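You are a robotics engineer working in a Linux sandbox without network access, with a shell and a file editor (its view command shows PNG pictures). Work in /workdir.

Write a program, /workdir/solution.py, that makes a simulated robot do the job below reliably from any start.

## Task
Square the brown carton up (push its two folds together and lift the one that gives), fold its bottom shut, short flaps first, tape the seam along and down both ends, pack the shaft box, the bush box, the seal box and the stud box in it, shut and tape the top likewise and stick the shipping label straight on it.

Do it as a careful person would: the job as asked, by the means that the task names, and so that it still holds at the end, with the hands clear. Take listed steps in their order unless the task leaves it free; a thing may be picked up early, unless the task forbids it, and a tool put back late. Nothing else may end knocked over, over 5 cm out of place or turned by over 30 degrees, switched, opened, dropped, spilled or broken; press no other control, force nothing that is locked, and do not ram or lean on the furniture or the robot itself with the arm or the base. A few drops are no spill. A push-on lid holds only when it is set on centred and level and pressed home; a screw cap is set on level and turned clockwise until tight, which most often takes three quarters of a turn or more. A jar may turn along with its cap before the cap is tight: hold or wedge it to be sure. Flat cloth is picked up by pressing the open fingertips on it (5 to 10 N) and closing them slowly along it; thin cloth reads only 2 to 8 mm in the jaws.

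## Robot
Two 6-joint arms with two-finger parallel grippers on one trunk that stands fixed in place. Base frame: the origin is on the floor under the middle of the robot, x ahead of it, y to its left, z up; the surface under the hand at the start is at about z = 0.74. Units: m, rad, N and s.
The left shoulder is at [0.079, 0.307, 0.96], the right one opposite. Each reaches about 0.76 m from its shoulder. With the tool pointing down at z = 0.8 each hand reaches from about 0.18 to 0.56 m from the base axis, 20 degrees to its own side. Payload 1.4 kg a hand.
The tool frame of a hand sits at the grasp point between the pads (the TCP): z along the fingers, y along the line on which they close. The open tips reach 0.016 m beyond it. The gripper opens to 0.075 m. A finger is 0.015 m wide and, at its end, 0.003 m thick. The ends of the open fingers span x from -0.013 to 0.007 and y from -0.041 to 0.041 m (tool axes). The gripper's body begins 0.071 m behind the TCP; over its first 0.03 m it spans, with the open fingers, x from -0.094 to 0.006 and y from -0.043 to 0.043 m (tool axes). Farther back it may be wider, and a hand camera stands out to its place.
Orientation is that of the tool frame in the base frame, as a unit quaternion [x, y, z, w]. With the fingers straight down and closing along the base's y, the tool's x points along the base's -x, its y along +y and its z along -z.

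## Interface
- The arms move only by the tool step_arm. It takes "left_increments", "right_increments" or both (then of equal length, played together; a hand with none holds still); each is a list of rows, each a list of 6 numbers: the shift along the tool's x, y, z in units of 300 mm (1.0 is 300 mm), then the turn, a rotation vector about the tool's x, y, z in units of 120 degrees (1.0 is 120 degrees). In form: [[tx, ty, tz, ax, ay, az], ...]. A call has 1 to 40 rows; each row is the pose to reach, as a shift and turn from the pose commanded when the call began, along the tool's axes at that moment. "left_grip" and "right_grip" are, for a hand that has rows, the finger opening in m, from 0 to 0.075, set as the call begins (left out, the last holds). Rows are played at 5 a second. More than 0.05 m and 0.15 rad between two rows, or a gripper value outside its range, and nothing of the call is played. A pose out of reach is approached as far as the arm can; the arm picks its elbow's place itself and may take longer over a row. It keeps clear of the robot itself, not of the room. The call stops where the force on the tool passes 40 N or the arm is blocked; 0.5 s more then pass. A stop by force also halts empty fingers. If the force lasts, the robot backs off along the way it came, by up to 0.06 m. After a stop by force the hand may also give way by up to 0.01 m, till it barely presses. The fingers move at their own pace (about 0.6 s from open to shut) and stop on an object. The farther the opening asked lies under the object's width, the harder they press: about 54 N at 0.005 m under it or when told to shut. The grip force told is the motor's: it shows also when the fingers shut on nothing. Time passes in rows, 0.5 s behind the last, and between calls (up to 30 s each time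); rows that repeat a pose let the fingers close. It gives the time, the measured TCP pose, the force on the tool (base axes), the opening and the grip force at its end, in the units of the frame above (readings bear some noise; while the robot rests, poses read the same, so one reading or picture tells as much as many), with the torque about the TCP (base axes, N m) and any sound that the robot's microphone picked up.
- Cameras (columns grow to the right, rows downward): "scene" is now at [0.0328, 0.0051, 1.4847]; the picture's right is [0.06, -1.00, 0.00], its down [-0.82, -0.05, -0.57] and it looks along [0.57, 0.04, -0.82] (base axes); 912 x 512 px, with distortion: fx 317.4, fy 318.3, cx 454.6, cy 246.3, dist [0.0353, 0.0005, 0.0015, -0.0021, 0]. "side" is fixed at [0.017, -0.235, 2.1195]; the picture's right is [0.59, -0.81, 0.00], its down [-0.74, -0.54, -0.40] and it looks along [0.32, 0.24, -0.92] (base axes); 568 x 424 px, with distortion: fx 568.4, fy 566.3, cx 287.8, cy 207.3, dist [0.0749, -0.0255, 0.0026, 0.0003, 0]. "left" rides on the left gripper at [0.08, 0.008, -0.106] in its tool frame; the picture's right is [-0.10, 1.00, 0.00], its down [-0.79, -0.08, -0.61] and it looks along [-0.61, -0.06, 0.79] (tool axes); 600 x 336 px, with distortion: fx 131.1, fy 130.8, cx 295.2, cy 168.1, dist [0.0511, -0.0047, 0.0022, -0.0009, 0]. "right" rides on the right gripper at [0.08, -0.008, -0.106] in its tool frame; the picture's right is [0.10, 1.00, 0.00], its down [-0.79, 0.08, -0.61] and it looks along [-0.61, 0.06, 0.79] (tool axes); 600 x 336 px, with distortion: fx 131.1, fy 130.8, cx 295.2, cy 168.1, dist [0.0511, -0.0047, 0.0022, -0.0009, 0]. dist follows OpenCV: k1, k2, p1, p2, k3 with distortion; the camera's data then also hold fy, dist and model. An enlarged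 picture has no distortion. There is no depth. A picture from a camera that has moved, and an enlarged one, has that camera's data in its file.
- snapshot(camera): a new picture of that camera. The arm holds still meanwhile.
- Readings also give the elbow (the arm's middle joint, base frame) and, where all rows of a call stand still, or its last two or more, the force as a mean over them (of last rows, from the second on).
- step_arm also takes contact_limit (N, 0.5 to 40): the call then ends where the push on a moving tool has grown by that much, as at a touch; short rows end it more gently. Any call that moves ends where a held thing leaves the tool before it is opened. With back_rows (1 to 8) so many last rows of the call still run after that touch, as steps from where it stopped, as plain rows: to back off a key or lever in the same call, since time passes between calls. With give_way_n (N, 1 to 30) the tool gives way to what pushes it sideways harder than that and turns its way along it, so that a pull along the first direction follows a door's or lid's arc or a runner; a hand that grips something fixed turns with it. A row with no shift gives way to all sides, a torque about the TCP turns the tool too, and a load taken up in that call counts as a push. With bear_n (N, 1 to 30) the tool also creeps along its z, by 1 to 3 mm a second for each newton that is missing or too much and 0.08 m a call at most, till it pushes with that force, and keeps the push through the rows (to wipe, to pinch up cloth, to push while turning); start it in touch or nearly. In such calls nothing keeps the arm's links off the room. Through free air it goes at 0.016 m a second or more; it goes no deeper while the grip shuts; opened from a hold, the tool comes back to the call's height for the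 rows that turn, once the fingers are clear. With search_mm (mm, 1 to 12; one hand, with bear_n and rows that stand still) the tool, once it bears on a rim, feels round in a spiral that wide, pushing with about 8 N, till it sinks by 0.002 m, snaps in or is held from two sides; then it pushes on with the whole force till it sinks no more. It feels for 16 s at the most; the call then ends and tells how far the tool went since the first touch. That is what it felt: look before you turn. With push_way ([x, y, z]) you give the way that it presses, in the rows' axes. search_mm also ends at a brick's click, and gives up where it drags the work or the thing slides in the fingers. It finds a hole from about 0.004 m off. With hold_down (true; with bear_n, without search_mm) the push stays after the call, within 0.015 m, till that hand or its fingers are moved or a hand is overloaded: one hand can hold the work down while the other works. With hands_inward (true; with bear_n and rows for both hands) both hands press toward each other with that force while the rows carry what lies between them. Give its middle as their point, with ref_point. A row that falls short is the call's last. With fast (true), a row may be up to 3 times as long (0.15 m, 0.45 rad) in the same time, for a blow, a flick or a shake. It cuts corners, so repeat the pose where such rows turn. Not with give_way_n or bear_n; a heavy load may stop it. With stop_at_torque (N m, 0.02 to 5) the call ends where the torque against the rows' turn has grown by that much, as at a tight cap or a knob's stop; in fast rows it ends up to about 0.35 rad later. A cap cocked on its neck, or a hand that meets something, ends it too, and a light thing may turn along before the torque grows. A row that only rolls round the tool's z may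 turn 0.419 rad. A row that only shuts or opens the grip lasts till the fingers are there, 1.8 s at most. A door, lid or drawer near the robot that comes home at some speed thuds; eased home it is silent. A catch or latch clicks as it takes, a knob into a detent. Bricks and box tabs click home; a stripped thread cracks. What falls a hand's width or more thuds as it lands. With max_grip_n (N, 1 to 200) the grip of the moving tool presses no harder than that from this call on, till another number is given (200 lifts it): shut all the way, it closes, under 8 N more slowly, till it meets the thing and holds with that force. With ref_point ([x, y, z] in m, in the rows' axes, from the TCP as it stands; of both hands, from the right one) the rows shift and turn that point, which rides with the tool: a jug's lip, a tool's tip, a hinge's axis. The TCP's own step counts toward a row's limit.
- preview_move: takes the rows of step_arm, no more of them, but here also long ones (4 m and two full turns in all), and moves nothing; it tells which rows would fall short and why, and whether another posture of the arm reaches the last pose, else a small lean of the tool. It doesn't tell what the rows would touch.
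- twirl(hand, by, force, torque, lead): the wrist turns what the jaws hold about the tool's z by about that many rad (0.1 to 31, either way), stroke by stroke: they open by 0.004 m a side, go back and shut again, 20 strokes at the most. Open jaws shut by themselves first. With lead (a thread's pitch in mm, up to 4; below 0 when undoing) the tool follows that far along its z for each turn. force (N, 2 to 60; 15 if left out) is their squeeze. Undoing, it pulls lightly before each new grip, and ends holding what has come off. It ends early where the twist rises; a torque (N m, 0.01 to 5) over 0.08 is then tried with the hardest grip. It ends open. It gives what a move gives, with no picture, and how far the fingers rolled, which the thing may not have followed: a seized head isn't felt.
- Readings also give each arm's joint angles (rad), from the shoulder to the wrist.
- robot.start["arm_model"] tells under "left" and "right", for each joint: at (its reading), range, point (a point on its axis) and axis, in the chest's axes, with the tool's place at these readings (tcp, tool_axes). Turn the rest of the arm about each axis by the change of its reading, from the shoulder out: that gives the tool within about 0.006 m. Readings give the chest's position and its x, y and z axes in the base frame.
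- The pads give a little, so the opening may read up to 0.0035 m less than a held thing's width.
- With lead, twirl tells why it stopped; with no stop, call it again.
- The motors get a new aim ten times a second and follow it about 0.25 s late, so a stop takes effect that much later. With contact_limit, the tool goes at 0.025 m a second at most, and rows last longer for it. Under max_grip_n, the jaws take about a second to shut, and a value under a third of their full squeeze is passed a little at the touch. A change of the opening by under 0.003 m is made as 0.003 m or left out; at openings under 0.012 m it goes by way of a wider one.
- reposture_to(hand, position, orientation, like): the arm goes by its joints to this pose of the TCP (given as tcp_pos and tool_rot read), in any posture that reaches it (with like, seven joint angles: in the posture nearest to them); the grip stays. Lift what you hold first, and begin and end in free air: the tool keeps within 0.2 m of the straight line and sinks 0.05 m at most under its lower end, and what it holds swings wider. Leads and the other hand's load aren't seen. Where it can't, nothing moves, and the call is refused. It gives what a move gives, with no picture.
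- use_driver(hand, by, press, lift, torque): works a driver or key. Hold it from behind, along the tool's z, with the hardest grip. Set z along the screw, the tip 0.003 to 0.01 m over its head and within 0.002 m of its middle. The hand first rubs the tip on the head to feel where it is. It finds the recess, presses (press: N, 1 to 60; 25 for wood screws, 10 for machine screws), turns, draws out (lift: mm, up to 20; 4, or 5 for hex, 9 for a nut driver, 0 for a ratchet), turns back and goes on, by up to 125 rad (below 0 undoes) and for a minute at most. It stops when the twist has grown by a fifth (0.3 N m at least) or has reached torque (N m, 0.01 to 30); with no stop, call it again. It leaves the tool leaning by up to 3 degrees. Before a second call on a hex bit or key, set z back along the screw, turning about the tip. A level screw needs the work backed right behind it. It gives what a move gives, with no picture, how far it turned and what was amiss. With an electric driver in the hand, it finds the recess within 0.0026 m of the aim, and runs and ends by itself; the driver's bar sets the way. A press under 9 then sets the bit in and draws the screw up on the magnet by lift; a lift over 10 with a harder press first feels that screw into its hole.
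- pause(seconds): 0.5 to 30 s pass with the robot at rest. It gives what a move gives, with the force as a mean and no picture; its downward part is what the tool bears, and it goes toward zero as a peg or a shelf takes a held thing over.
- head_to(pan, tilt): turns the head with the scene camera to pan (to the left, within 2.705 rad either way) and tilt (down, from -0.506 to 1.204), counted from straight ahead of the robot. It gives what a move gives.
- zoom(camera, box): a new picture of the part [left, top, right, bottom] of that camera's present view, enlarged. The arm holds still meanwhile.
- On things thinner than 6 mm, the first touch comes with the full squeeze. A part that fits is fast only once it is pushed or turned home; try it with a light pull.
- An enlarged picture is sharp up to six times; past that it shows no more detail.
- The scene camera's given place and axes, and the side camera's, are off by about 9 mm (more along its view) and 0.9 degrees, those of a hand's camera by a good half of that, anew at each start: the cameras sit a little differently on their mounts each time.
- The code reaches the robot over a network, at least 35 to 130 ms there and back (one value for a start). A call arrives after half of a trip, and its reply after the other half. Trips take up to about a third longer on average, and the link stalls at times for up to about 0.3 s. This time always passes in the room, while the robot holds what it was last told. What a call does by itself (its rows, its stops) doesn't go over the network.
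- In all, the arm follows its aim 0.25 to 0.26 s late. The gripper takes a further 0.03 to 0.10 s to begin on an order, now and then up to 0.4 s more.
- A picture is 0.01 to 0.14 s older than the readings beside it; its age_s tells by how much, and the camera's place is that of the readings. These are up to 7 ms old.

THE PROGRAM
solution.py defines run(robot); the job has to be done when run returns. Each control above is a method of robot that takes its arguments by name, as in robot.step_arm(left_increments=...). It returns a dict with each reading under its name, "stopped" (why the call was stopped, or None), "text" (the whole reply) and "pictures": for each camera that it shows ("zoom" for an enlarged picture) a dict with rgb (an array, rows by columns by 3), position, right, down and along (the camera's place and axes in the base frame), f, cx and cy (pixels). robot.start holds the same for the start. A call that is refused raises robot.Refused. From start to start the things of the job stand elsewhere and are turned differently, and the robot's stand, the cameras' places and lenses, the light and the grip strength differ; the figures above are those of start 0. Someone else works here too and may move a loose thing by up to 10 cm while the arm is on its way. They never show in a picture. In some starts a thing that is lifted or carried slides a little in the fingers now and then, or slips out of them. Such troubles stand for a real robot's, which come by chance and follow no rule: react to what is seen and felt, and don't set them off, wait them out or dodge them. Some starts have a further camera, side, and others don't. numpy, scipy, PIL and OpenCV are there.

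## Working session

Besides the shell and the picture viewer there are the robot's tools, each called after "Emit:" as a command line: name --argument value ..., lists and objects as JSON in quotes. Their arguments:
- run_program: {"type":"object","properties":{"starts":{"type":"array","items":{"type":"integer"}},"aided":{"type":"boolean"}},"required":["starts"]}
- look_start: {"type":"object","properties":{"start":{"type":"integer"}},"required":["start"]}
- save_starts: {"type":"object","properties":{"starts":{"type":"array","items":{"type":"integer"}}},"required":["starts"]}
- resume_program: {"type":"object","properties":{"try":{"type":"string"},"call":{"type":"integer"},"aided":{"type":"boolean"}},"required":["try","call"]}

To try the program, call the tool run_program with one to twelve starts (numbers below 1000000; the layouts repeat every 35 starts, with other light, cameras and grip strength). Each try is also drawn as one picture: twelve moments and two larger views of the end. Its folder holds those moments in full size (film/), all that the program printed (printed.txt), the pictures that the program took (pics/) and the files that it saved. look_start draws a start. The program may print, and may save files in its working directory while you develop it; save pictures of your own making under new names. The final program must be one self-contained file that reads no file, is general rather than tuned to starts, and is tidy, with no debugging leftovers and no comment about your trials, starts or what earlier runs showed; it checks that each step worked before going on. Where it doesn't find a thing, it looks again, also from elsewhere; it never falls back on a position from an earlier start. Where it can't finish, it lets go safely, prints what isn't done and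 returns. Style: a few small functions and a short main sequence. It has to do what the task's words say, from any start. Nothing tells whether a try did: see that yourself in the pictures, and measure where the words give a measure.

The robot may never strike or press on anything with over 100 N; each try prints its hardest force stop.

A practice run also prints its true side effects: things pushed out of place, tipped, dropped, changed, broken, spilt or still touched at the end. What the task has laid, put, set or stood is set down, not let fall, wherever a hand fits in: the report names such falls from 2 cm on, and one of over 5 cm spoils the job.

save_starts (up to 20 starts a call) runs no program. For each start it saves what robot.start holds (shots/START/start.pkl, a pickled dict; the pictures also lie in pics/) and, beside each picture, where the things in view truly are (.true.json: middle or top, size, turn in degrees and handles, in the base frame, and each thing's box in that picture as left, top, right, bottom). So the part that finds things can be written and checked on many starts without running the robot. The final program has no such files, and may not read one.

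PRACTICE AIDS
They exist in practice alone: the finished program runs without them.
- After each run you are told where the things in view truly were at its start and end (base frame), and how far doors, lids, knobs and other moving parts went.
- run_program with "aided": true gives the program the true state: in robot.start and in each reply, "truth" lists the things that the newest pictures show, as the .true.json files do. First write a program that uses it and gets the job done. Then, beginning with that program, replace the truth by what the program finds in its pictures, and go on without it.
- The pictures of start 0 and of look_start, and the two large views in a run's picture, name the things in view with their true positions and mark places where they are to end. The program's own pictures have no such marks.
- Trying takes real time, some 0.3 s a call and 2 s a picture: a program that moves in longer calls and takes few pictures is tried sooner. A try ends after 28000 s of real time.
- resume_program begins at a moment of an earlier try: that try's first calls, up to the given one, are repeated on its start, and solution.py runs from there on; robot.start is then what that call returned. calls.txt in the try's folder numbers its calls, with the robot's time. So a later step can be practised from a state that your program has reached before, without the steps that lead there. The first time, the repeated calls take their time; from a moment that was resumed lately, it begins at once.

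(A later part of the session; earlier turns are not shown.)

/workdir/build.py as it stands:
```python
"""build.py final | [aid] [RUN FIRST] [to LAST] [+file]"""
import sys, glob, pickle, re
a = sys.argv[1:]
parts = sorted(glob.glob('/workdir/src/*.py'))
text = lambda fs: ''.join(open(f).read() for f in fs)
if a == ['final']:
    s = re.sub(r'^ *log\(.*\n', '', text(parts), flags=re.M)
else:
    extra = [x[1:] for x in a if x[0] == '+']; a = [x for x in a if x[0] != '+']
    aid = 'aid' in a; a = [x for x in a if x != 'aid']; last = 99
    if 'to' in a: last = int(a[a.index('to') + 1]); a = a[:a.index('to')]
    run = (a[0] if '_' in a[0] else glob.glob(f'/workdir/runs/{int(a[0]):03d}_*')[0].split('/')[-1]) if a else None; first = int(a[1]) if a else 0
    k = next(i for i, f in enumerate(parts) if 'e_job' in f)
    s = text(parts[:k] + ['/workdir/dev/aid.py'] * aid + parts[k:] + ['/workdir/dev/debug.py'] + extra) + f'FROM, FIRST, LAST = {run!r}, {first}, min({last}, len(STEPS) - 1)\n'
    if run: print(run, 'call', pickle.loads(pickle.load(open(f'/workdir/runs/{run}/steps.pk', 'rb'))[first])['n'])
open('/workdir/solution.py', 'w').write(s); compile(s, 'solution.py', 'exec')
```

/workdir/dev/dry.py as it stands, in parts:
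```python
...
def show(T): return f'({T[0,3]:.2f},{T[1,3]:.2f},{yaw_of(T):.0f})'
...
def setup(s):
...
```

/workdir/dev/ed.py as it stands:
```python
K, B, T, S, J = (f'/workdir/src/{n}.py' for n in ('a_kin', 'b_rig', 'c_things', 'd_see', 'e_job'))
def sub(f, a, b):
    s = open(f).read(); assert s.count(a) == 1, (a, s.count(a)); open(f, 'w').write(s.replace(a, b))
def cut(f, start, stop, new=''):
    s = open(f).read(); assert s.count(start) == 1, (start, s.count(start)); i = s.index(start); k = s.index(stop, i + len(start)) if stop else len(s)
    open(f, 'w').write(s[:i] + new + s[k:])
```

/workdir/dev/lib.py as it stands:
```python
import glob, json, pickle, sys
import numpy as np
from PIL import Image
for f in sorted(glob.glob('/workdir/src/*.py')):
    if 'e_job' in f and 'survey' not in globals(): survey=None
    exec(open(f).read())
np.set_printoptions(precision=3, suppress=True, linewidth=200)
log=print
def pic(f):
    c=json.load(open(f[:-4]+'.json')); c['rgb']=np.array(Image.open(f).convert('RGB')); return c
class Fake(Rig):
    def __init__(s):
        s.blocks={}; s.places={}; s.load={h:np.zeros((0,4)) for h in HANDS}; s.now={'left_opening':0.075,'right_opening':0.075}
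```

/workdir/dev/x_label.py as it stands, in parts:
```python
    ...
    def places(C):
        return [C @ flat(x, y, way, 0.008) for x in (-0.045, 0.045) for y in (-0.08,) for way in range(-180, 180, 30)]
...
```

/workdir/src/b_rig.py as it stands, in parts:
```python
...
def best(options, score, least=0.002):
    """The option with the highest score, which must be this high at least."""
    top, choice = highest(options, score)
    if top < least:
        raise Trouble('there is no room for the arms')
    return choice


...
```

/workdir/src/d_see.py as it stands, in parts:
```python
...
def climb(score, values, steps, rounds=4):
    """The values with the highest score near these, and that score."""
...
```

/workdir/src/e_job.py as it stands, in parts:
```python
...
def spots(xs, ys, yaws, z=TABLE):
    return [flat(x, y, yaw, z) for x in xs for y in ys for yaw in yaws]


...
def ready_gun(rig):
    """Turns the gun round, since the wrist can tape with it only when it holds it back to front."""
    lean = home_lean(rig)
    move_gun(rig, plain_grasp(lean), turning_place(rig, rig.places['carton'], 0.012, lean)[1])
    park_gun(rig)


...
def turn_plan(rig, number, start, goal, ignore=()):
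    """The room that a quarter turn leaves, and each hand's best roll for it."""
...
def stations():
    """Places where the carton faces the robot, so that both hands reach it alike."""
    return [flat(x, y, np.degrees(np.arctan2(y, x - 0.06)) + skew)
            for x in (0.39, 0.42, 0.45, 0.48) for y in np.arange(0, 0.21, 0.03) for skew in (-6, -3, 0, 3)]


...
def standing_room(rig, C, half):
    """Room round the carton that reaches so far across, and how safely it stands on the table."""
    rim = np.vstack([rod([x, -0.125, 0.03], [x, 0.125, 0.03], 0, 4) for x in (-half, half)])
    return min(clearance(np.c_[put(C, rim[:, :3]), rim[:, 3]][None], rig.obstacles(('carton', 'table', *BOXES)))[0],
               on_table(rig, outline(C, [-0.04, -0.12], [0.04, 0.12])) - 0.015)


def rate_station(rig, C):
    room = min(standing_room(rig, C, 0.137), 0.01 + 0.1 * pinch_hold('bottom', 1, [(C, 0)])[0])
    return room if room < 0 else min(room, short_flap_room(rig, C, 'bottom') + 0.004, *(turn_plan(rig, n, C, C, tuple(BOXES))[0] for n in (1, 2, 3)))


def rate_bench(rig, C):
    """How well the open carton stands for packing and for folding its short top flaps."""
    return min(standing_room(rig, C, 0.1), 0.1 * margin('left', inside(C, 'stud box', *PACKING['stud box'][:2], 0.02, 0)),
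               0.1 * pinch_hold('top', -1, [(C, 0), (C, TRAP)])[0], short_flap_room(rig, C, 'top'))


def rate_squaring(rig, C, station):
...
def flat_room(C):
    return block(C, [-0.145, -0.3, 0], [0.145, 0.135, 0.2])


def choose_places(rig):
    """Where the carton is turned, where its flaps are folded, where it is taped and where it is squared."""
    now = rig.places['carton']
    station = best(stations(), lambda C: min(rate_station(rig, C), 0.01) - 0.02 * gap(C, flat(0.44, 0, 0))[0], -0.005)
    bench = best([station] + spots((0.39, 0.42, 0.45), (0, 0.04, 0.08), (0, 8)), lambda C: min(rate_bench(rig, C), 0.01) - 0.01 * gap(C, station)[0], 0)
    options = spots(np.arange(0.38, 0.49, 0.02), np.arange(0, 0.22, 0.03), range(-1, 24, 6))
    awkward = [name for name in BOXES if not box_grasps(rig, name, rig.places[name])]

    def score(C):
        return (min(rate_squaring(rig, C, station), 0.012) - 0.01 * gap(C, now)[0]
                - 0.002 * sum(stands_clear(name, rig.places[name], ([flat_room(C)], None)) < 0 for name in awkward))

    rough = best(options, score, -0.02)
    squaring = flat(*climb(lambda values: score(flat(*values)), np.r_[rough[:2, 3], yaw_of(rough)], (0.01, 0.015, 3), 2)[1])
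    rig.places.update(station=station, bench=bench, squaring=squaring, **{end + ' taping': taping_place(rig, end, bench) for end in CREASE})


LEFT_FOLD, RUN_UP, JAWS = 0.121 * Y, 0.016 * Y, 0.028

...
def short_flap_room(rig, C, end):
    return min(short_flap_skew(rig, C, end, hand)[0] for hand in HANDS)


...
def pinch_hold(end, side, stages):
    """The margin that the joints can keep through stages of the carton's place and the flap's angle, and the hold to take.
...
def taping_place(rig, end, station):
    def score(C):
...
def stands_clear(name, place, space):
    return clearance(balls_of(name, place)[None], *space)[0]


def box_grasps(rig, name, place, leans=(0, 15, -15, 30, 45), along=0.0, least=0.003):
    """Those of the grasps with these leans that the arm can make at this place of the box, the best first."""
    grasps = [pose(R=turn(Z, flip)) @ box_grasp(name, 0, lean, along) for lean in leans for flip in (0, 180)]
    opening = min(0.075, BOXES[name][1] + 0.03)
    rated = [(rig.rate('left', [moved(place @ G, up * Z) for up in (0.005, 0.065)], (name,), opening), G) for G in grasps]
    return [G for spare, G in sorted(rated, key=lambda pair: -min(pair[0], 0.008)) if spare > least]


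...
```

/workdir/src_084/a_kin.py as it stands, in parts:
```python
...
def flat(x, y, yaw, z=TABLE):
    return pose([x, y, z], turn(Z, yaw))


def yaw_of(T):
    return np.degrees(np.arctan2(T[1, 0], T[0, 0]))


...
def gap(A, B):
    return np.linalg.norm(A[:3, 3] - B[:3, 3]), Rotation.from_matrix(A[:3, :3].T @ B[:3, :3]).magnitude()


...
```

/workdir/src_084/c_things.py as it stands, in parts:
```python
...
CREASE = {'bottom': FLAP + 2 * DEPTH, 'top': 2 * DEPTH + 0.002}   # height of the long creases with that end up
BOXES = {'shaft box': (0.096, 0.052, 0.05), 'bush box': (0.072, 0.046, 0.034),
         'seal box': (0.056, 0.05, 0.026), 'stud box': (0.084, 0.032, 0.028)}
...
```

```bash
sleep 560; cd /workdir; tail -n +6 /tmp/dryA.txt; tail -n +8 /tmp/dryB.txt
```

```text
label plan 15 15 90 30 | 10 t 1143 cpu 40 {'gun': 6, 'drag': 6, 'stud': 2, 'swin': 2, 'slid': 2, 'shaf': 1, 'bush': 1, 'seal': 1} (0.42,0.15,11) (0.48,0.06,8) (0.48,0.06,8) (0.48,-0.03,67)  arms 0.003 insist<leave; l seal box -0.007 slide<slide_box
label plan 50 -45 -90 30 | 12 t 1098 cpu 33 {'gun': 6, 'seal': 2, 'drag': 4, 'shaf': 2, 'bush': 2, 'swin': 2, 'stud': 1} (0.39,0.15,11) (0.42,0.03,5) (0.42,0.03,5) (0.42,-0.09,53)  arms -0.005 insist<roll
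label plan 45 30 90 30 | 14 t 1198 cpu 38 {'gun': 6, 'stud': 2, 'drag': 9, 'shaf': 2, 'bush': 2, 'seal': 2, 'swin': 2} (0.44,0.15,9) (0.48,0.03,4) (0.48,0.03,4) (0.42,-0.09,53)  
label plan 15 0 90 30 | 16 t 1075 cpu 35 {'gun': 6, 'drag': 3, 'bush': 2, 'seal': 2, 'slid': 1, 'shaf': 2, 'swin': 2, 'stud': 1} (0.39,0.03,5) (0.45,0.00,0) (0.45,0.00,0) (0.39,-0.09,45)  
label plan 20 45 90 30 | 18 t 1062 cpu 33 {'gun': 6, 'drag': 3, 'shaf': 2, 'bush': 2, 'seal': 2, 'slid': 1, 'swin': 2, 'stud': 1} (0.36,0.15,14) (0.48,0.03,4) (0.48,0.03,4) (0.42,-0.09,53)  l body -0.009 slide<slide_box
label plan 30 0 90 30 | 20 t 1098 cpu 39 {'gun': 6, 'drag': 4, 'bush': 3, 'stud': 2, 'swin': 2, 'slid': 1, 'shaf': 1, 'seal': 1} (0.40,0.15,11) (0.45,0.03,4) (0.45,0.03,4) (0.45,-0.06,60)  
label plan 10 30 90 30 | 22 t 1073 cpu 37 {'gun': 6, 'shaf': 2, 'drag': 3, 'stud': 2, 'seal': 2, 'swin': 2, 'bush': 2} (0.41,0.14,9) (0.45,0.00,0) (0.45,0.00,0) (0.42,-0.09,53)  
label plan 20 45 90 30 | 24 t 1069 cpu 37 {'gun': 6, 'drag': 3, 'shaf': 2, 'bush': 2, 'seal': 2, 'swin': 2, 'slid': 1, 'stud': 1} (0.38,0.14,8) (0.48,0.03,4) (0.48,0.03,4) (0.42,-0.09,53)  l body -0.014 slide<slide_box
label plan 20 0 90 30 | 26 t 1102 cpu 39 {'gun': 6, 'drag': 3, 'bush': 2, 'stud': 2, 'swin': 2, 'slid': 2, 'shaf': 1, 'seal': 1} (0.42,0.15,11) (0.48,0.06,8) (0.48,0.06,8) (0.48,-0.03,67)  arms 0.003 insist<leave; l bush box -0.012 slide<slide_box
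label plan 45 0 90 30 | 28 t 1107 cpu 43 {'gun': 6, 'drag': 6, 'bush': 2, 'stud': 2, 'seal': 2, 'swin': 2, 'shaf': 1} (0.39,0.18,17) (0.45,0.09,13) (0.45,0.09,13) (0.42,-0.09,53)  
label plan 10 30 90 30 | 30 t 1137 cpu 38 {'gun': 6, 'drag': 5, 'bush': 2, 'stud': 2, 'slid': 1, 'swin': 2, 'shaf': 2, 'seal': 1} (0.42,0.15,11) (0.48,0.06,8) (0.48,0.06,8) (0.48,-0.03,67)  arms 0.002 insist<leave
label plan 45 45 90 30 | 32 t 1080 cpu 36 {'gun': 6, 'shaf': 2, 'drag': 5, 'seal': 2, 'swin': 2, 'bush': 1, 'stud': 1} (0.38,0.18,17) (0.45,0.09,13) (0.45,0.09,13) (0.42,-0.09,53)  arms 0.002 insist<leave
label plan 10 0 90 30 | 34 t 1115 cpu 48 {'gun': 6, 'drag': 3, 'bush': 2, 'stud': 2, 'seal': 2, 'swin': 2, 'slid': 1, 'shaf': 2} (0.38,0.20,17) (0.39,0.12,17) (0.39,0.12,17) (0.42,-0.06,53)  
label plan 15 15 90 30 | 11 t 1150 cpu 41 {'gun': 6, 'drag': 7, 'shaf': 2, 'stud': 2, 'seal': 2, 'swin': 2, 'slid': 1, 'bush': 1} (0.36,0.14,14) (0.45,0.00,0) (0.45,0.00,0) (0.42,-0.09,53)  
label plan 10 0 90 30 | 13 t 1178 cpu 38 {'gun': 6, 'drag': 7, 'bush': 2, 'seal': 2, 'swin': 2, 'slid': 1, 'shaf': 1, 'stud': 1} (0.43,0.16,11) (0.45,0.09,13) (0.45,0.09,13) (0.48,-0.03,67)  r feeder -0.005 meet_folds<crack_open; arms 0.002 insist<leave
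label plan 55 0 90 30 | 15 t 1137 cpu 37 {'gun': 6, 'drag': 7, 'bush': 2, 'stud': 2, 'seal': 2, 'swin': 2, 'shaf': 1} (0.37,0.21,17) (0.39,0.12,17) (0.39,0.12,17) (0.42,-0.06,53)  arms 0.003 bend<bend_short_flaps; arms -0.001 insist<leave
label plan 15 -15 90 30 | 17 t 1102 cpu 48 {'gun': 6, 'drag': 3, 'bush': 2, 'stud': 2, 'seal': 2, 'swin': 2, 'slid': 1, 'shaf': 1} (0.43,0.15,11) (0.45,0.00,0) (0.45,0.00,0) (0.48,-0.03,67)  
label plan 20 0 90 40 | 19 t 1094 cpu 52 {'gun': 6, 'seal': 2, 'drag': 5, 'stud': 2, 'swin': 2, 'shaf': 1, 'bush': 1} (0.41,0.14,9) (0.45,0.00,0) (0.45,0.00,0) (0.42,-0.09,53)  arms -0.005 insist<roll
label plan 10 0 90 30 | 21 t 1105 cpu 48 {'gun': 6, 'drag': 3, 'stud': 2, 'seal': 2, 'swin': 2, 'slid': 2, 'shaf': 2, 'bush': 1} (0.45,0.12,5) (0.45,0.03,4) (0.45,0.03,4) (0.51,-0.03,60)  
label plan 20 -30 90 30 | 23 t 1133 cpu 34 {'gun': 6, 'drag': 4, 'bush': 2, 'stud': 2, 'seal': 2, 'swin': 3, 'slid': 1, 'shaf': 1} (0.44,0.18,8) (0.39,0.03,8) (0.39,0.04,0) (0.48,-0.03,67)  r feeder -0.009 meet_folds<crack_open; r feeder -0.038 insist<turn_over; r feeder -0.030 turn_over<turn_bottom_up; r feeder -0.014 travel<bend_short_flaps; r feeder -0.052 travel<turn_over; r feeder -0.047 turn_over<turn_taped; r feeder -0.028 travel<retire
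label plan 15 45 90 30 | 25 t 1098 cpu 40 {'gun': 6, 'drag': 4, 'shaf': 2, 'bush': 2, 'stud': 2, 'swin': 2, 'slid': 1, 'seal': 1} (0.39,0.12,8) (0.45,0.00,0) (0.45,0.00,0) (0.42,-0.09,53)  arms -0.005 insist<roll
label plan 15 -15 -90 30 | 27 t 1111 cpu 37 {'gun': 6, 'drag': 4, 'shaf': 2, 'stud': 2, 'swin': 2, 'bush': 1, 'slid': 1, 'seal': 1} (0.40,0.15,11) (0.45,0.09,13) (0.45,0.09,13) (0.42,-0.09,53)  arms 0.002 insist<leave
label plan 10 -15 90 30 | 29 t 1077 cpu 41 {'gun': 6, 'bush': 2, 'drag': 3, 'stud': 2, 'seal': 2, 'swin': 2, 'slid': 1, 'shaf': 1} (0.43,0.15,11) (0.45,0.00,0) (0.45,0.00,0) (0.45,-0.06,60)  
label plan 45 -30 -90 30 | 31 t 1069 cpu 38 {'gun': 6, 'drag': 4, 'stud': 2, 'swin': 2, 'slid': 2, 'shaf': 1, 'bush': 1, 'seal': 1} (0.36,0.16,14) (0.45,0.00,0) (0.45,0.00,0) (0.42,-0.09,53)  arms -0.005 insist<roll
label plan 10 0 90 30 | 33 t 1096 cpu 43 {'gun': 6, 'shaf': 2, 'bush': 2, 'drag': 3, 'stud': 2, 'seal': 2, 'swin': 2} (0.43,0.15,11) (0.45,0.00,0) (0.45,0.00,0) (0.42,-0.09,53)  
```

```bash
cd /workdir && cat > /tmp/s23.py <<'EOF'
import sys; sys.argv=['x']
src=open('/workdir/dev/dry.py').read().split("if __name__")[0]; exec(src)
NOISE=0; RNG=np.random.default_rng(0)
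for s in (23,13,15,34):
    rig=setup(s); ready_gun(rig)
    print(s, 'feeder', show(rig.places['feeder']), 'gun', show(rig.places['gun']))
    rows=[]
    for C in stations():
        a=(standing_room(rig, C, 0.137), 0.01 + 0.1 * pinch_hold('bottom', 1, [(C, 0)])[0], short_flap_room(rig, C, 'bottom'), *(turn_plan(rig, n, C, C, tuple(BOXES))[0] for n in (1, 2, 3)))
        rows.append((min(min(a[:2]),a[2]+0.004,*a[3:]), show(C), np.round(a,4)))
    for r in sorted(rows,key=lambda r:-r[0])[:8]: print('  ',r[1],r[2])
EOF
python3 /tmp/s23.py
```

```text
23 feeder (0.52,-0.32,-12) gun (0.40,-0.51,135)
   (0.42,0.12,15) [ 0.015  0.025  0.011  0.007  0.007 -0.012]
   (0.39,0.12,14) [-0.013  0.025  0.012  0.007  0.007 -0.009]
   (0.42,0.12,12) [ 0.02   0.025  0.012  0.004  0.004 -0.015]
   (0.39,0.03,8) [-0.002  0.025  0.012 -0.017 -0.017 -0.012]
   (0.42,0.09,14) [ 0.017  0.025  0.012 -0.015 -0.015 -0.017]
   (0.39,0.12,17) [-0.018  0.025  0.012  0.01   0.01  -0.001]
   (0.48,0.03,7) [ 0.09   0.025  0.012 -0.019 -0.019 -0.016]
   (0.39,0.06,4) [ 0.006  0.025  0.012 -0.015 -0.015 -0.019]
13 feeder (0.58,-0.35,23) gun (0.37,-0.51,75)
   (0.45,0.09,13) [0.045 0.025 0.008 0.009 0.009 0.007]
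   (0.42,0.12,15) [0.011 0.025 0.011 0.007 0.007 0.004]
   (0.42,0.12,12) [0.016 0.025 0.012 0.004 0.004 0.004]
   (0.42,0.12,18) [0.005 0.025 0.001 0.007 0.007 0.004]
   (0.42,0.06,6) [0.028 0.025 0.012 0.008 0.008 0.004]
   (0.42,0.09,11) [0.019 0.025 0.012 0.007 0.007 0.004]
   (0.42,0.09,14) [0.013 0.025 0.012 0.009 0.009 0.004]
   (0.45,0.09,10) [0.051 0.025 0.012 0.006 0.006 0.004]
15 feeder (0.39,-0.31,0) gun (0.40,-0.57,180)
   (0.39,0.12,17) [ 0.056  0.025  0.012  0.01   0.01  -0.001]
   (0.39,0.12,20) [ 0.053  0.025  0.012  0.007  0.007 -0.006]
   (0.39,0.12,14) [ 0.06   0.025  0.012  0.007  0.007 -0.01 ]
   (0.42,0.12,15) [ 0.085  0.025  0.011  0.007  0.007 -0.012]
   (0.39,0.15,21) [ 0.051  0.025 -0.007  0.01   0.01  -0.012]
   (0.42,0.12,12) [ 0.089  0.025  0.012  0.004  0.004 -0.013]
   (0.39,0.15,18) [ 0.054  0.025  0.005  0.008  0.008 -0.014]
   (0.42,0.09,11) [ 0.092  0.025  0.012  0.001  0.001 -0.015]
34 feeder (0.49,-0.32,28) gun (0.43,-0.48,180)
   (0.39,0.12,17) [0.056 0.025 0.012 0.01  0.01  0.004]
   (0.39,0.12,14) [0.06  0.025 0.012 0.007 0.007 0.002]
   (0.39,0.12,20) [0.053 0.025 0.012 0.007 0.007 0.001]
   (0.42,0.12,18) [ 0.081  0.025  0.001  0.007  0.007 -0.006]
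   (0.42,0.12,12) [ 0.089  0.025  0.012  0.004  0.004 -0.01 ]
   (0.42,0.12,15) [ 0.085  0.025  0.011  0.004  0.004 -0.012]
   (0.39,0.15,21) [ 0.051  0.025 -0.007  0.01   0.01  -0.012]
   (0.39,0.15,18) [ 0.054  0.025  0.005  0.008  0.008 -0.014]
```

```bash
cd /workdir && grep -n "^turn \|==" runs/083_start93/o.txt | head -12; cat > /tmp/e3.py <<'EOF'
exec(open('/workdir/dev/ed.py').read())
sub(J, "    return room if room < 0 else min(room, short_flap_room", "    return room if room < -0.02 else min(room, short_flap_room")
cut(J, "def choose_places(rig):", "LEFT_FOLD, RUN_UP", '''def best_place(options, score, least):
    """The best of these places on the table, made better yet by small steps."""
    rough = best(options, score, least)
    return flat(*climb(lambda values: score(flat(*values)), np.r_[rough[:2, 3], yaw_of(rough)], (0.01, 0.015, 3), 2)[1])


def choose_places(rig):
    """Where the carton is turned, where it is packed, where it is squared and where it is taped."""
    def squaring_score(C):
        return (min(rate_squaring(rig, C, station), 0.012) - 0.01 * gap(C, rig.places['carton'])[0]
                - 0.002 * sum(stands_clear(name, rig.places[name], ([flat_room(C)], None)) < 0 for name in awkward))

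    station = best_place(stations(), lambda C: min(rate_station(rig, C), 0.005) - 0.02 * gap(C, flat(0.44, 0, 0))[0], -0.02)
    bench = best([station] + spots((0.39, 0.42, 0.45), (0, 0.04, 0.08), (0, 8)), lambda C: min(rate_bench(rig, C), 0.01) - 0.01 * gap(C, station)[0], 0)
    awkward = [name for name in BOXES if not box_grasps(rig, name, rig.places[name])]
    squaring = best_place(spots(np.arange(0.38, 0.49, 0.02), np.arange(0, 0.22, 0.03), range(-1, 24, 6)), squaring_score, -0.02)
    rig.places.update(station=station, bench=bench, squaring=squaring, **{end + ' taping': taping_place(rig, end, bench) for end in CREASE})


''')
sub(J, "min(rate_station(rig, C), 0.005)", "min(rate_station(rig, C), 0.01)")
EOF
python3 /tmp/e3.py; cat > /tmp/s23.py <<'EOF'
import sys; L=list(map(int,sys.argv[1:])); sys.argv=['x']
src=open('/workdir/dev/dry.py').read().split("if __name__")[0]; exec(src)
NOISE=0; RNG=np.random.default_rng(0)
for s in L:
    rig=setup(s); ready_gun(rig); t=time.process_time(); choose_places(rig); C=rig.places['station']
    a=(standing_room(rig, C, 0.137), 0.01 + 0.1 * pinch_hold('bottom', 1, [(C, 0)])[0], short_flap_room(rig, C, 'bottom'), *(turn_plan(rig, n, C, C, tuple(BOXES))[0] for n in (1, 2, 3)))
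    print(s, *(show(rig.places[k]) for k in ('squaring', 'station', 'bench', 'bottom taping')), np.round(a,4), round(rate_bench(rig,rig.places['bench']),4), round(rate_squaring(rig,rig.places['squaring'],C),4), round(time.process_time()-t), flush=True)
EOF
python3 /tmp/s23.py 23 13 15 34 0 1 6 > /tmp/a.txt & python3 /tmp/s23.py 8 12 14 18 21 26 27 ; wait; cat /tmp/a.txt
```

```text
1:== 0 looking over the table: call 0 t 0 cpu 1 real 0
19:== 1 readying the tape gun: call 22 t 12 cpu 6 real 108
29:== 2 clearing the table: call 52 t 73 cpu 10 real 355
88:== 3 squaring the carton: call 120 t 173 cpu 28 real 714
115:== 4 turning it bottom up: call 147 t 246 cpu 30 real 997
118:turn 1 -0.005260089290417925 {'right': -90, 'left': -60}
127:== 5 folding the short bottom flaps: call 162 t 268 cpu 32 real 1092
8 (0.39,0.18,17) (0.45,0.09,13) (0.45,0.09,13) (0.45,-0.06,60) [0.097 0.025 0.008 0.009 0.009 0.007] 0.0118 0.0134 19
12 (0.39,0.15,11) (0.43,0.03,5) (0.43,0.03,5) (0.42,-0.09,53) [0.01  0.025 0.012 0.01  0.01  0.01 ] 0.012 0.0121 14
14 (0.44,0.15,9) (0.48,0.03,4) (0.48,0.03,4) (0.42,-0.09,53) [0.057 0.025 0.012 0.011 0.011 0.01 ] 0.012 0.0058 18
18 (0.36,0.15,14) (0.47,0.03,4) (0.47,0.03,4) (0.42,-0.09,53) [0.041 0.025 0.012 0.01  0.01  0.01 ] 0.012 0.0088 16
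21 (0.45,0.12,5) (0.46,0.03,4) (0.46,0.03,4) (0.51,-0.03,60) [0.023 0.025 0.012 0.011 0.011 0.01 ] 0.012 0.0087 11
26 (0.42,0.15,11) (0.48,0.06,8) (0.48,0.06,8) (0.48,-0.03,67) [0.088 0.025 0.006 0.01  0.01  0.01 ] 0.0102 0.0102 15
27 (0.40,0.15,11) (0.45,0.09,13) (0.45,0.09,13) (0.42,-0.09,53) [0.057 0.025 0.008 0.009 0.009 0.007] 0.0118 0.0121 17
23 (0.42,0.18,11) (0.41,0.13,15) (0.42,0.08,0) (0.48,-0.03,67) [0.004 0.025 0.012 0.007 0.007 0.004] 0.0119 -0.0 14
13 (0.43,0.16,11) (0.45,0.09,13) (0.45,0.09,13) (0.48,-0.03,67) [0.045 0.025 0.008 0.009 0.009 0.007] 0.0118 0.0082 15
15 (0.37,0.21,17) (0.39,0.13,17) (0.39,0.13,17) (0.42,-0.06,53) [0.056 0.025 0.012 0.007 0.007 0.004] 0.012 0.002 18
34 (0.38,0.20,17) (0.40,0.12,18) (0.40,0.12,18) (0.42,-0.06,53) [0.059 0.025 0.012 0.01  0.01  0.004] 0.012 0.0088 17
0 (0.37,0.18,11) (0.42,0.11,15) (0.42,0.11,15) (0.45,-0.06,60) [0.068 0.025 0.012 0.007 0.007 0.004] 0.0118 0.0042 17
1 (0.43,0.07,11) (0.44,0.00,0) (0.44,0.00,0) (0.48,-0.03,67) [0.065 0.025 0.012 0.012 0.012 0.01 ] 0.012 0.0101 18
6 (0.41,0.15,11) (0.46,0.03,4) (0.46,0.03,4) (0.42,-0.09,53) [0.059 0.025 0.012 0.01  0.01  0.01 ] 0.012 0.0102 19
```

```bash
cd /workdir && (python3 dev/dry.py 1 19 23 > /tmp/a.txt 2>&1 &) ; python3 dev/dry.py 1 19 15; sleep 5; cat /tmp/a.txt; rm -rf src_085; cp -r src src_085; python3 build.py aid
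```

```text
label plan 55 0 90 30 | 15 t 1139 cpu 42 {'gun': 6, 'drag': 7, 'bush': 2, 'stud': 2, 'seal': 2, 'swin': 2, 'shaf': 1} (0.37,0.21,17) (0.39,0.13,17) (0.39,0.13,17) (0.42,-0.06,53)  arms 0.003 bend<bend_short_flaps; arms -0.001 insist<leave
label plan 20 -30 90 30 | 23 t 1131 cpu 39 {'gun': 6, 'drag': 6, 'seal': 2, 'swin': 2, 'slid': 1, 'shaf': 1, 'bush': 1, 'stud': 1} (0.42,0.18,11) (0.41,0.13,15) (0.42,0.08,0) (0.48,-0.03,67)  r feeder -0.007 meet_folds<crack_open; arms 0.003 bend<bend_short_flaps; arms -0.001 insist<leave
```

Emit:
run_program --starts '[93,87,105,109,111,112,117,120,123,126,131,139]' --aided true

```text
start 93: the program ran to its end; ended at 1312 s after 951 calls; force stops 7, the hardest at 47 N; side effects: none; picture: runs/084_start93/film.png
truly, at the start (base frame, m): shaft box middle [0.738, 0.358, 0.765], turned 59.0 degrees; brown carton inside top [0.498, 0.216, 0.828], turned -88.0 degrees; bush box middle [0.527, 0.435, 0.757], turned 54.0 degrees; seal box middle [0.382, 0.57, 0.753], turned -56.0 degrees; stud box middle [0.497, 0.543, 0.754], turned 106.0 degrees; shipping label middle [0.497, -0.318, 0.815], turned -102.0 degrees; brown carton back bottom flap middle [0.456, 0.044, 0.752], turned to 0.0 degrees (shut 90.0, open 0.0); brown carton left bottom flap middle [0.452, 0.249, 0.749], turned to 0.0 degrees (shut 90.0, open 0.0); brown carton front bottom flap middle [0.449, 0.214, 0.742], turned to 0.0 degrees (shut 90.0, open 0.0); brown carton back wall middle [0.55, 0.048, 0.752], turned to 178.0 degrees (shut 90.0, open 0.0); brown carton left wall middle [0.542, 0.253, 0.749], turned to 2.0 degrees (shut 90.0, open 0.0); red tape gun middle [0.584, -0.148, 0.769], turned -3.0 degrees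; brown carton back top flap middle [0.644, 0.052, 0.752], turned to 0.0 degrees (shut 90.0, open 0.0); brown carton left top flap middle [0.631, 0.257, 0.749], turned to 0.0 degrees (shut 90.0, open 0.0)
truly, at the end (base frame, m): brown carton middle [0.43, 0.44, 0.915], turned -70.0 degrees; shaft box middle [0.62, 0.398, 0.765], turned 0.0 degrees; brown carton inside top [0.472, 0.455, 0.829], turned -70.0 degrees; bush box middle [0.533, 0.436, 0.757], turned 56.0 degrees; seal box middle [0.375, 0.599, 0.753], turned -1.0 degrees; stud box middle [0.497, 0.543, 0.754], turned 106.0 degrees; shipping label middle [0.497, -0.318, 0.815], turned -102.0 degrees; brown carton left top flap middle [0.305, 0.52, 0.828], turned to 1.1 degrees (shut 90.0, open 0.0); brown carton left wall middle [0.389, 0.552, 0.828], turned to 88.0 degrees (shut 90.0, open 0.0); brown carton front top flap middle [0.342, 0.408, 0.911], turned to 5.5 degrees (shut 90.0, open 0.0); brown carton left bottom flap middle [0.446, 0.527, 0.83], turned to 93.0 degrees (shut 90.0, open 0.0); red tape gun middle [0.44, -0.477, 0.769], turned 135.0 degrees; brown carton front bottom flap middle [0.478, 0.457, 0.872], turned to 90.0 degrees (shut 90.0, open 0.0); brown carton back top flap middle [0.344, 0.402, 0.746], turned to 6.1 degrees (shut 90.0, open 0.0); brown carton back bottom flap middle [0.48, 0.452, 0.785], turned to 89.8 degrees (shut 90.0, open 0.0); brown carton back wall middle [0.432, 0.435, 0.742], turned to 92.0 degrees (shut 90.0, open 0.0)
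truly, parts that move: brown carton back bottom flap turns from 90 (shut) to 0 (open) degrees: 0 at the start, 0 to 90.6 on the way, 89.8 at the end; brown carton left bottom flap turns from 90 (shut) to 0 (open) degrees: 0 at the start, 0 to 159.5 on the way, 93 at the end; brown carton front bottom flap turns from 90 (shut) to 0 (open) degrees: 0 at the start, 0 to 90.4 on the way, 90 at the end; brown carton back wall turns from 90 (shut) to 0 (open) degrees: 178 at the start, 45 to 178 on the way, 92 at the end; brown carton left wall turns from 90 (shut) to 0 (open) degrees: 2 at the start, 2 to 135 on the way, 88 at the end; brown carton back top flap turns from 90 (shut) to 0 (open) degrees: 0 at the start, -0.6 to 17.5 on the way, 6.1 at the end; brown carton left top flap turns from 90 (shut) to 0 (open) degrees: 0 at the start, -0.2 to 2.8 on the way, 1.1 at the end; brown carton right bottom flap turns from 90 (shut) to 0 (open) degrees: -0 at the start, -0 to 166.3 on the way, 97.3 at the end
Once more: the carton is not to be seen as it should be.
Once more: the carton is not to be seen as it should be.
Once more: the carton is not to be seen as it should be.
Once more: the carton is not to be seen as it should be.
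Once more: the carton is not to be seen as it should be.
Once more: the carton is not to be seen as it should be.
Once more: the carton is not to be seen as it should be.
Once more: the carton is not to be seen as it should be.
Once more: the carton is not to be seen as it should be.
Once more: the carton is not to be seen as it should be.
Once more: the carton is not to be seen as it should be.
Once more: the carton is not to be seen as it should be.
Once more: the roller missed the carton.
Once more: the roller missed the carton.

start 87: the program ran to its end; ended at 1461 s after 947 calls; force stops 0; side effects: none; picture: runs/084_start87/film.png
truly, at the start (base frame, m): shaft box middle [0.651, 0.368, 0.765], turned 110.0 degrees; brown carton inside top [0.439, 0.118, 0.828], turned -74.0 degrees; bush box middle [0.532, 0.386, 0.757], turned -13.0 degrees; seal box middle [0.431, 0.497, 0.753], turned 56.0 degrees; stud box middle [0.415, 0.353, 0.754], turned -141.0 degrees; shipping label middle [0.49, -0.463, 0.815], turned -71.0 degrees; brown carton left bottom flap middle [0.386, 0.139, 0.749], turned to 0.0 degrees (shut 90.0, open 0.0); brown carton left wall middle [0.472, 0.164, 0.749], turned to 2.0 degrees (shut 90.0, open 0.0); brown carton front bottom flap middle [0.392, 0.104, 0.742], turned to 0.0 degrees (shut 90.0, open 0.0); brown carton back bottom flap middle [0.439, -0.059, 0.752], turned to 0.0 degrees (shut 90.0, open 0.0); brown carton left top flap middle [0.559, 0.189, 0.749], turned to 0.0 degrees (shut 90.0, open 0.0); brown carton back wall middle [0.529, -0.033, 0.752], turned to 178.0 degrees (shut 90.0, open 0.0); brown carton front top flap middle [0.572, 0.156, 0.742], turned to 0.0 degrees (shut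 90.0, open 0.0); brown carton back top flap middle [0.619, -0.007, 0.752], turned to 0.0 degrees (shut 90.0, open 0.0)
truly, at the end (base frame, m): brown carton middle [0.524, 0.067, 0.792], turned -77.0 degrees; shaft box middle [0.495, -0.009, 0.772], turned 94.0 degrees; brown carton inside top [0.44, 0.047, 0.748], turned -77.0 degrees; bush box middle [0.422, -0.022, 0.764], turned -79.0 degrees; seal box middle [0.449, 0.074, 0.759], turned 111.0 degrees; stud box middle [0.39, 0.068, 0.761], turned -81.0 degrees; shipping label middle [0.398, 0.034, 0.845], turned 11.0 degrees; label feeder middle [0.514, -0.455, 0.777], turned -71.0 degrees
truly, parts that move: brown carton left bottom flap turns from 90 (shut) to 0 (open) degrees: 0 at the start, 0 to 165.3 on the way, 89.7 at the end; brown carton left wall turns from 90 (shut) to 0 (open) degrees: 2 at the start, 2 to 135 on the way, 89.6 at the end; brown carton front bottom flap turns from 90 (shut) to 0 (open) degrees: 0 at the start, -0.9 to 90.5 on the way, 90 at the end; brown carton back bottom flap turns from 90 (shut) to 0 (open) degrees: 0 at the start, -1 to 90.5 on the way, 90 at the end; brown carton left top flap turns from 90 (shut) to 0 (open) degrees: 0 at the start, -7.5 to 137.2 on the way, 89.9 at the end; brown carton back wall turns from 90 (shut) to 0 (open) degrees: 178 at the start, 45 to 178 on the way, 90.4 at the end; brown carton front top flap turns from 90 (shut) to 0 (open) degrees: 0 at the start, -2.1 to 90.3 on the way, 90.2 at the end; brown carton back top flap turns from 90 (shut) to 0 (open) degrees: 0 at the start, -5 to 90.3 on the way, 90.2 at the end

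start 105: the program ran to its end; ended at 1285 s after 941 calls; force stops 2, the hardest at 41 N; side effects: none; picture: runs/084_start105/film.png
truly, at the start (base frame, m): brown carton middle [0.417, 0.197, 0.742], turned -67.0 degrees; shaft box middle [0.715, 0.474, 0.765], turned -147.0 degrees; brown carton inside top [0.376, 0.18, 0.828], turned -67.0 degrees; bush box middle [0.51, 0.473, 0.757], turned -128.0 degrees; seal box middle [0.417, 0.452, 0.753], turned 148.0 degrees; stud box middle [0.338, 0.418, 0.754], turned -80.0 degrees; shipping label middle [0.44, -0.34, 0.815], turned -119.0 degrees; brown carton back bottom flap middle [0.396, 0.004, 0.752], turned to 0.0 degrees (shut 90.0, open 0.0); brown carton front bottom flap middle [0.33, 0.161, 0.742], turned to 0.0 degrees (shut 90.0, open 0.0); brown carton left bottom flap middle [0.32, 0.195, 0.749], turned to 0.0 degrees (shut 90.0, open 0.0); brown carton back wall middle [0.482, 0.04, 0.752], turned to 178.0 degrees (shut 90.0, open 0.0); brown carton left wall middle [0.403, 0.229, 0.749], turned to 2.0 degrees (shut 90.0, open 0.0); brown carton back top flap middle [0.569, 0.076, 0.752], turned to 0.0 degrees (shut 90.0, open 0.0); red tape gun middle [0.501, -0.158, 0.769], turned 14.0 degrees; brown carton front top flap middle [0.504, 0.233, 0.742], turned to 0.0 degrees (shut 90.0, open 0.0); brown carton left top flap middle [0.486, 0.264, 0.749], turned to 0.0 degrees (shut 90.0, open 0.0)
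truly, at the end (base frame, m): brown carton middle [0.477, 0.322, 0.915], turned -82.0 degrees; shaft box middle [0.715, 0.474, 0.765], turned -147.0 degrees; brown carton inside top [0.521, 0.328, 0.829], turned -82.0 degrees; bush box middle [0.509, 0.487, 0.757], turned -132.0 degrees; seal box middle [0.477, 0.57, 0.753], turned 152.0 degrees; stud box middle [0.327, 0.597, 0.754], turned 2.0 degrees; shipping label middle [0.44, -0.34, 0.815], turned -119.0 degrees; red tape gun middle [0.386, -0.499, 0.769], turned 146.0 degrees; brown carton left top flap middle [0.372, 0.427, 0.828], turned to 0.9 degrees (shut 90.0, open 0.0); brown carton left wall middle [0.461, 0.44, 0.828], turned to 87.9 degrees (shut 90.0, open 0.0); brown carton front top flap middle [0.384, 0.31, 0.913], turned to 3.1 degrees (shut 90.0, open 0.0); brown carton left bottom flap middle [0.508, 0.403, 0.83], turned to 97.3 degrees (shut 90.0, open 0.0); label feeder middle [0.463, -0.352, 0.777], turned -119.0 degrees; brown carton back top flap middle [0.385, 0.304, 0.742], turned to 0.6 degrees (shut 90.0, open 0.0)
truly, parts that move: brown carton back bottom flap turns from 90 (shut) to 0 (open) degrees: 0 at the start, 0 to 90.5 on the way, 90.3 at the end; brown carton front bottom flap turns from 90 (shut) to 0 (open) degrees: 0 at the start, 0 to 90.5 on the way, 90.3 at the end; brown carton left bottom flap turns from 90 (shut) to 0 (open) degrees: 0 at the start, 0 to 163.9 on the way, 97.3 at the end; brown carton back wall turns from 90 (shut) to 0 (open) degrees: 178 at the start, 45 to 178 on the way, 92.1 at the end; brown carton left wall turns from 90 (shut) to 0 (open) degrees: 2 at the start, 2 to 135 on the way, 87.9 at the end; brown carton back top flap turns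 from 90 (shut) to 0 (open) degrees: 0 at the start, -0.5 to 1.4 on the way, 0.6 at the end; brown carton front top flap turns from 90 (shut) to 0 (open) degrees: 0 at the start, -0.3 to 15.6 on the way, 3.1 at the end; brown carton left top flap turns from 90 (shut) to 0 (open) degrees: 0 at the start, 0 to 1.1 on the way, 0.9 at the end
Once more: the carton did not turn.
Once more: the carton is not to be seen as it should be.
Once more: the carton is not to be seen as it should be.
Once more: the carton is not to be seen as it should be.
Once more: the carton is not to be seen as it should be.
Once more: the carton is not to be seen as it should be.
Once more: the carton is not to be seen as it should be.
Once more: the carton is not to be seen as it should be.
Once more: the carton is not to be seen as it should be.
Once more: the carton is not to be seen as it should be.
Once more: the carton is not to be seen as it should be.
Once more: the carton is not to be seen as it should be.
Once more: the carton is not to be seen as it should be.
Once more: the roller missed the carton.
Once more: the carton is not to be seen as it should be.

start 109: the program ran to its end; ended at 400 s after 233 calls; force stops 0; side effects: none; picture: runs/084_start109/film.png
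truly, at the start (base frame, m): shaft box middle [0.514, 0.372, 0.765], turned -15.0 degrees; brown carton inside top [0.321, 0.087, 0.828], turned -76.0 degrees; bush box middle [0.507, 0.277, 0.757], turned 166.0 degrees; seal box middle [0.411, 0.342, 0.753], turned -103.0 degrees; stud box middle [0.318, 0.376, 0.754], turned -145.0 degrees; shipping label middle [0.494, -0.478, 0.815], turned -66.0 degrees; brown carton back bottom flap middle [0.316, -0.089, 0.752], turned to 0.0 degrees (shut 90.0, open 0.0); brown carton front bottom flap middle [0.274, 0.075, 0.742], turned to 0.0 degrees (shut 90.0, open 0.0); brown carton back wall middle [0.407, -0.066, 0.752], turned to 178.0 degrees (shut 90.0, open 0.0); brown carton left bottom flap middle [0.269, 0.11, 0.749], turned to 0.0 degrees (shut 90.0, open 0.0); brown carton left wall middle [0.356, 0.133, 0.749], turned to 2.0 degrees (shut 90.0, open 0.0); brown carton left top flap middle [0.443, 0.155, 0.749], turned to 0.0 degrees (shut 90.0, open 0.0); brown carton back top flap middle [0.497, -0.043, 0.752], turned to 0.0 degrees (shut 90.0, open 0.0); brown carton front top flap middle [0.455, 0.122, 0.742], turned to 0.0 degrees (shut 90.0, open 0.0); red tape gun middle [0.438, -0.275, 0.769], turned 6.0 degrees; spares carton leaflet middle [0.695, 0.049, 0.873], turned -97.0 degrees
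truly, at the end (base frame, m): brown carton middle [0.463, 0.005, 0.742], turned -90.0 degrees; shaft box middle [0.529, 0.42, 0.765], turned -2.0 degrees; brown carton inside top [0.418, 0.005, 0.828], turned -90.0 degrees; bush box middle [0.623, 0.348, 0.757], turned 179.0 degrees; seal box middle [0.502, 0.49, 0.753], turned 118.0 degrees; stud box middle [0.285, 0.443, 0.754], turned 178.0 degrees; shipping label middle [0.494, -0.478, 0.815], turned -66.0 degrees; red tape gun middle [0.344, -0.619, 0.769], turned 150.0 degrees; label feeder middle [0.518, -0.468, 0.777], turned -66.0 degrees
truly, parts that move: brown carton back bottom flap turns from 90 (shut) to 0 (open) degrees: 0 at the start, 0 to 0 on the way, 0 at the end; brown carton front bottom flap turns from 90 (shut) to 0 (open) degrees: 0 at the start, 0 to 0.6 on the way, 0.6 at the end; brown carton back wall turns from 90 (shut) to 0 (open) degrees: 178 at the start, 45 to 178 on the way, 92.4 at the end; brown carton left bottom flap turns from 90 (shut) to 0 (open) degrees: 0 at the start, 0 to 0 on the way, -0 at the end; brown carton left wall turns from 90 (shut) to 0 (open) degrees: 2 at the start, 2 to 135 on the way, 87.6 at the end; brown carton left top flap turns from 90 (shut) to 0 (open) degrees: 0 at the start, -0.1 to 2.3 on the way, 1 at the end; brown carton back top flap turns from 90 (shut) to 0 (open) degrees: 0 at the start, -0.2 to 0.1 on the way, -0.1 at the end; brown carton front top flap turns from 90 (shut) to 0 (open) degrees: 0 at the start, 0 to 1.2 on the way, 1.2 at the end
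Once more: the carton did not turn.
Once more: the carton did not turn.

start 111: the program ran to its end; ended at 1468 s after 917 calls; force stops 0; side effects: none; picture: runs/084_start111/film.png
truly, at the start (base frame, m): shaft box middle [0.479, 0.432, 0.765], turned -83.0 degrees; brown carton inside top [0.32, 0.234, 0.828], turned -105.0 degrees; bush box middle [0.274, 0.5, 0.757], turned 47.0 degrees; seal box middle [0.569, 0.23, 0.753], turned -88.0 degrees; stud box middle [0.194, 0.22, 0.754], turned -98.0 degrees; shipping label middle [0.304, -0.387, 0.815], turned -68.0 degrees; brown carton back wall middle [0.32, 0.058, 0.752], turned to 178.0 degrees (shut 90.0, open 0.0); brown carton back bottom flap middle [0.229, 0.082, 0.752], turned to 0.0 degrees (shut 90.0, open 0.0); brown carton left bottom flap middle [0.284, 0.279, 0.749], turned to 0.0 degrees (shut 90.0, open 0.0); brown carton back top flap middle [0.411, 0.035, 0.752], turned to 0.0 degrees (shut 90.0, open 0.0); brown carton left wall middle [0.372, 0.257, 0.749], turned to 2.0 degrees (shut 90.0, open 0.0); brown carton front bottom flap middle [0.272, 0.246, 0.742], turned to 0.0 degrees (shut 90.0, open 0.0); brown carton left top flap middle [0.459, 0.234, 0.749], turned to 0.0 degrees (shut 90.0, open 0.0); brown carton front top flap middle [0.454, 0.199, 0.742], turned to 0.0 degrees (shut 90.0, open 0.0); red tape gun middle [0.462, -0.2, 0.769], turned 8.0 degrees; label feeder middle [0.328, -0.377, 0.777], turned -68.0 degrees
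truly, at the end (base frame, m): brown carton middle [0.503, 0.123, 0.792], turned -17.0 degrees; shaft box middle [0.548, 0.062, 0.772], turned -23.0 degrees; brown carton inside top [0.477, 0.041, 0.748], turned -17.0 degrees; bush box middle [0.534, -0.012, 0.764], turned -20.0 degrees; seal box middle [0.45, 0.082, 0.76], turned -23.0 degrees; stud box middle [0.437, 0.015, 0.761], turned 161.0 degrees; shipping label middle [0.469, -0.003, 0.846], turned -108.0 degrees; label feeder middle [0.328, -0.377, 0.777], turned -68.0 degrees
truly, parts that move: brown carton back wall turns from 90 (shut) to 0 (open) degrees: 178 at the start, 45 to 178 on the way, 90.4 at the end; brown carton back bottom flap turns from 90 (shut) to 0 (open) degrees: 0 at the start, -0.8 to 90.5 on the way, 90 at the end; brown carton left bottom flap turns from 90 (shut) to 0 (open) degrees: 0 at the start, 0 to 162.4 on the way, 89.7 at the end; brown carton back top flap turns from 90 (shut) to 0 (open) degrees: 0 at the start, -2.3 to 90.3 on the way, 90.2 at the end; brown carton left wall turns from 90 (shut) to 0 (open) degrees: 2 at the start, 2 to 135 on the way, 89.6 at the end; brown carton front bottom flap turns from 90 (shut) to 0 (open) degrees: 0 at the start, -0.9 to 90.5 on the way, 90 at the end; brown carton left top flap turns from 90 (shut) to 0 (open) degrees: 0 at the start, -7.9 to 137.1 on the way, 89.9 at the end; brown carton front top flap turns from 90 (shut) to 0 (open) degrees: 0 at the start, -0.5 to 90.3 on the way, 90.1 at the end

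start 112: the program ran to its end; ended at 1493 s after 904 calls; force stops 0; side effects: none; picture: runs/084_start112/film.png
truly, at the start (base frame, m): brown carton middle [0.46, 0.045, 0.742], turned -90.0 degrees; shaft box middle [0.678, 0.203, 0.765], turned 60.0 degrees; brown carton inside top [0.415, 0.045, 0.828], turned -90.0 degrees; bush box middle [0.505, 0.25, 0.757], turned -94.0 degrees; seal box middle [0.633, 0.313, 0.753], turned -129.0 degrees; stud box middle [0.291, 0.172, 0.754], turned 96.0 degrees; shipping label middle [0.415, -0.51, 0.815], turned -90.0 degrees; brown carton back bottom flap middle [0.366, -0.125, 0.752], turned to 0.0 degrees (shut 90.0, open 0.0); brown carton back wall middle [0.46, -0.125, 0.752], turned to 178.0 degrees (shut 90.0, open 0.0); brown carton front bottom flap middle [0.366, 0.045, 0.742], turned to 0.0 degrees (shut 90.0, open 0.0); brown carton left bottom flap middle [0.37, 0.08, 0.749], turned to 0.0 degrees (shut 90.0, open 0.0); brown carton back top flap middle [0.554, -0.125, 0.752], turned to 0.0 degrees (shut 90.0, open 0.0); brown carton left wall middle [0.46, 0.08, 0.749], turned to 2.0 degrees (shut 90.0, open 0.0); red tape gun middle [0.479, -0.351, 0.769], turned 2.0 degrees; brown carton front top flap middle [0.554, 0.045, 0.742], turned to 0.0 degrees (shut 90.0, open 0.0); brown carton left top flap middle [0.55, 0.08, 0.749], turned to 0.0 degrees (shut 90.0, open 0.0)
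truly, at the end (base frame, m): brown carton middle [0.502, 0.095, 0.792], turned -53.0 degrees; shaft box middle [0.508, 0.015, 0.772], turned -60.0 degrees; brown carton inside top [0.432, 0.044, 0.748], turned -53.0 degrees; bush box middle [0.449, -0.033, 0.764], turned -53.0 degrees; seal box middle [0.427, 0.089, 0.76], turned -57.0 degrees; stud box middle [0.386, 0.04, 0.76], turned 127.0 degrees; shipping label middle [0.399, 0.014, 0.845], turned 35.0 degrees; label feeder middle [0.441, -0.51, 0.777], turned -90.0 degrees
truly, parts that move: brown carton back bottom flap turns from 90 (shut) to 0 (open) degrees: 0 at the start, 0 to 90.5 on the way, 90 at the end; brown carton back wall turns from 90 (shut) to 0 (open) degrees: 178 at the start, 45 to 178 on the way, 90.3 at the end; brown carton front bottom flap turns from 90 (shut) to 0 (open) degrees: 0 at the start, 0 to 90.4 on the way, 90 at the end; brown carton left bottom flap turns from 90 (shut) to 0 (open) degrees: 0 at the start, 0 to 157.4 on the way, 89.7 at the end; brown carton back top flap turns from 90 (shut) to 0 (open) degrees: 0 at the start, -1.2 to 90.3 on the way, 90.1 at the end; brown carton left wall turns from 90 (shut) to 0 (open) degrees: 2 at the start, 2 to 135 on the way, 89.7 at the end; brown carton front top flap turns from 90 (shut) to 0 (open) degrees: 0 at the start, -2.5 to 90.3 on the way, 90.1 at the end; brown carton left top flap turns from 90 (shut) to 0 (open) degrees: 0 at the start, -6.7 to 137.1 on the way, 89.9 at the end
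the seal box slipped from the fingers

start 117: the program ran to its end; ended at 1615 s after 1051 calls; force stops 0; side effects: none; picture: runs/084_start117/film.png
truly, at the start (base frame, m): shaft box middle [0.474, 0.52, 0.765], turned -86.0 degrees; brown carton inside top [0.267, 0.209, 0.828], turned -80.0 degrees; bush box middle [0.369, 0.443, 0.757], turned 36.0 degrees; seal box middle [0.507, 0.32, 0.753], turned 73.0 degrees; stud box middle [0.241, 0.467, 0.754], turned -80.0 degrees; shipping label middle [0.262, -0.372, 0.815], turned -124.0 degrees; brown carton back bottom flap middle [0.249, 0.033, 0.752], turned to 0.0 degrees (shut 90.0, open 0.0); brown carton back wall middle [0.342, 0.05, 0.752], turned to 178.0 degrees (shut 90.0, open 0.0); brown carton left wall middle [0.305, 0.251, 0.749], turned to 2.0 degrees (shut 90.0, open 0.0); brown carton left top flap middle [0.393, 0.267, 0.749], turned to 0.0 degrees (shut 90.0, open 0.0); brown carton left bottom flap middle [0.217, 0.235, 0.749], turned to 0.0 degrees (shut 90.0, open 0.0); brown carton back top flap middle [0.434, 0.066, 0.752], turned to 0.0 degrees (shut 90.0, open 0.0); brown carton front top flap middle [0.404, 0.234, 0.742], turned to 0.0 degrees (shut 90.0, open 0.0); brown carton front bottom flap middle [0.219, 0.2, 0.742], turned to 0.0 degrees (shut 90.0, open 0.0); red tape gun middle [0.474, -0.167, 0.769], turned -9.0 degrees; spares carton leaflet middle [0.675, 0.208, 0.873], turned -83.0 degrees
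truly, at the end (base frame, m): brown carton middle [0.489, 0.13, 0.792], turned -82.0 degrees; shaft box middle [0.449, 0.081, 0.772], turned 88.0 degrees; bush box middle [0.372, 0.068, 0.764], turned -81.0 degrees; seal box middle [0.447, 0.181, 0.76], turned 87.0 degrees; stud box middle [0.356, 0.18, 0.761], turned -79.0 degrees; shipping label middle [0.435, 0.116, 0.845], turned -7.0 degrees; label feeder middle [0.283, -0.387, 0.777], turned -124.0 degrees
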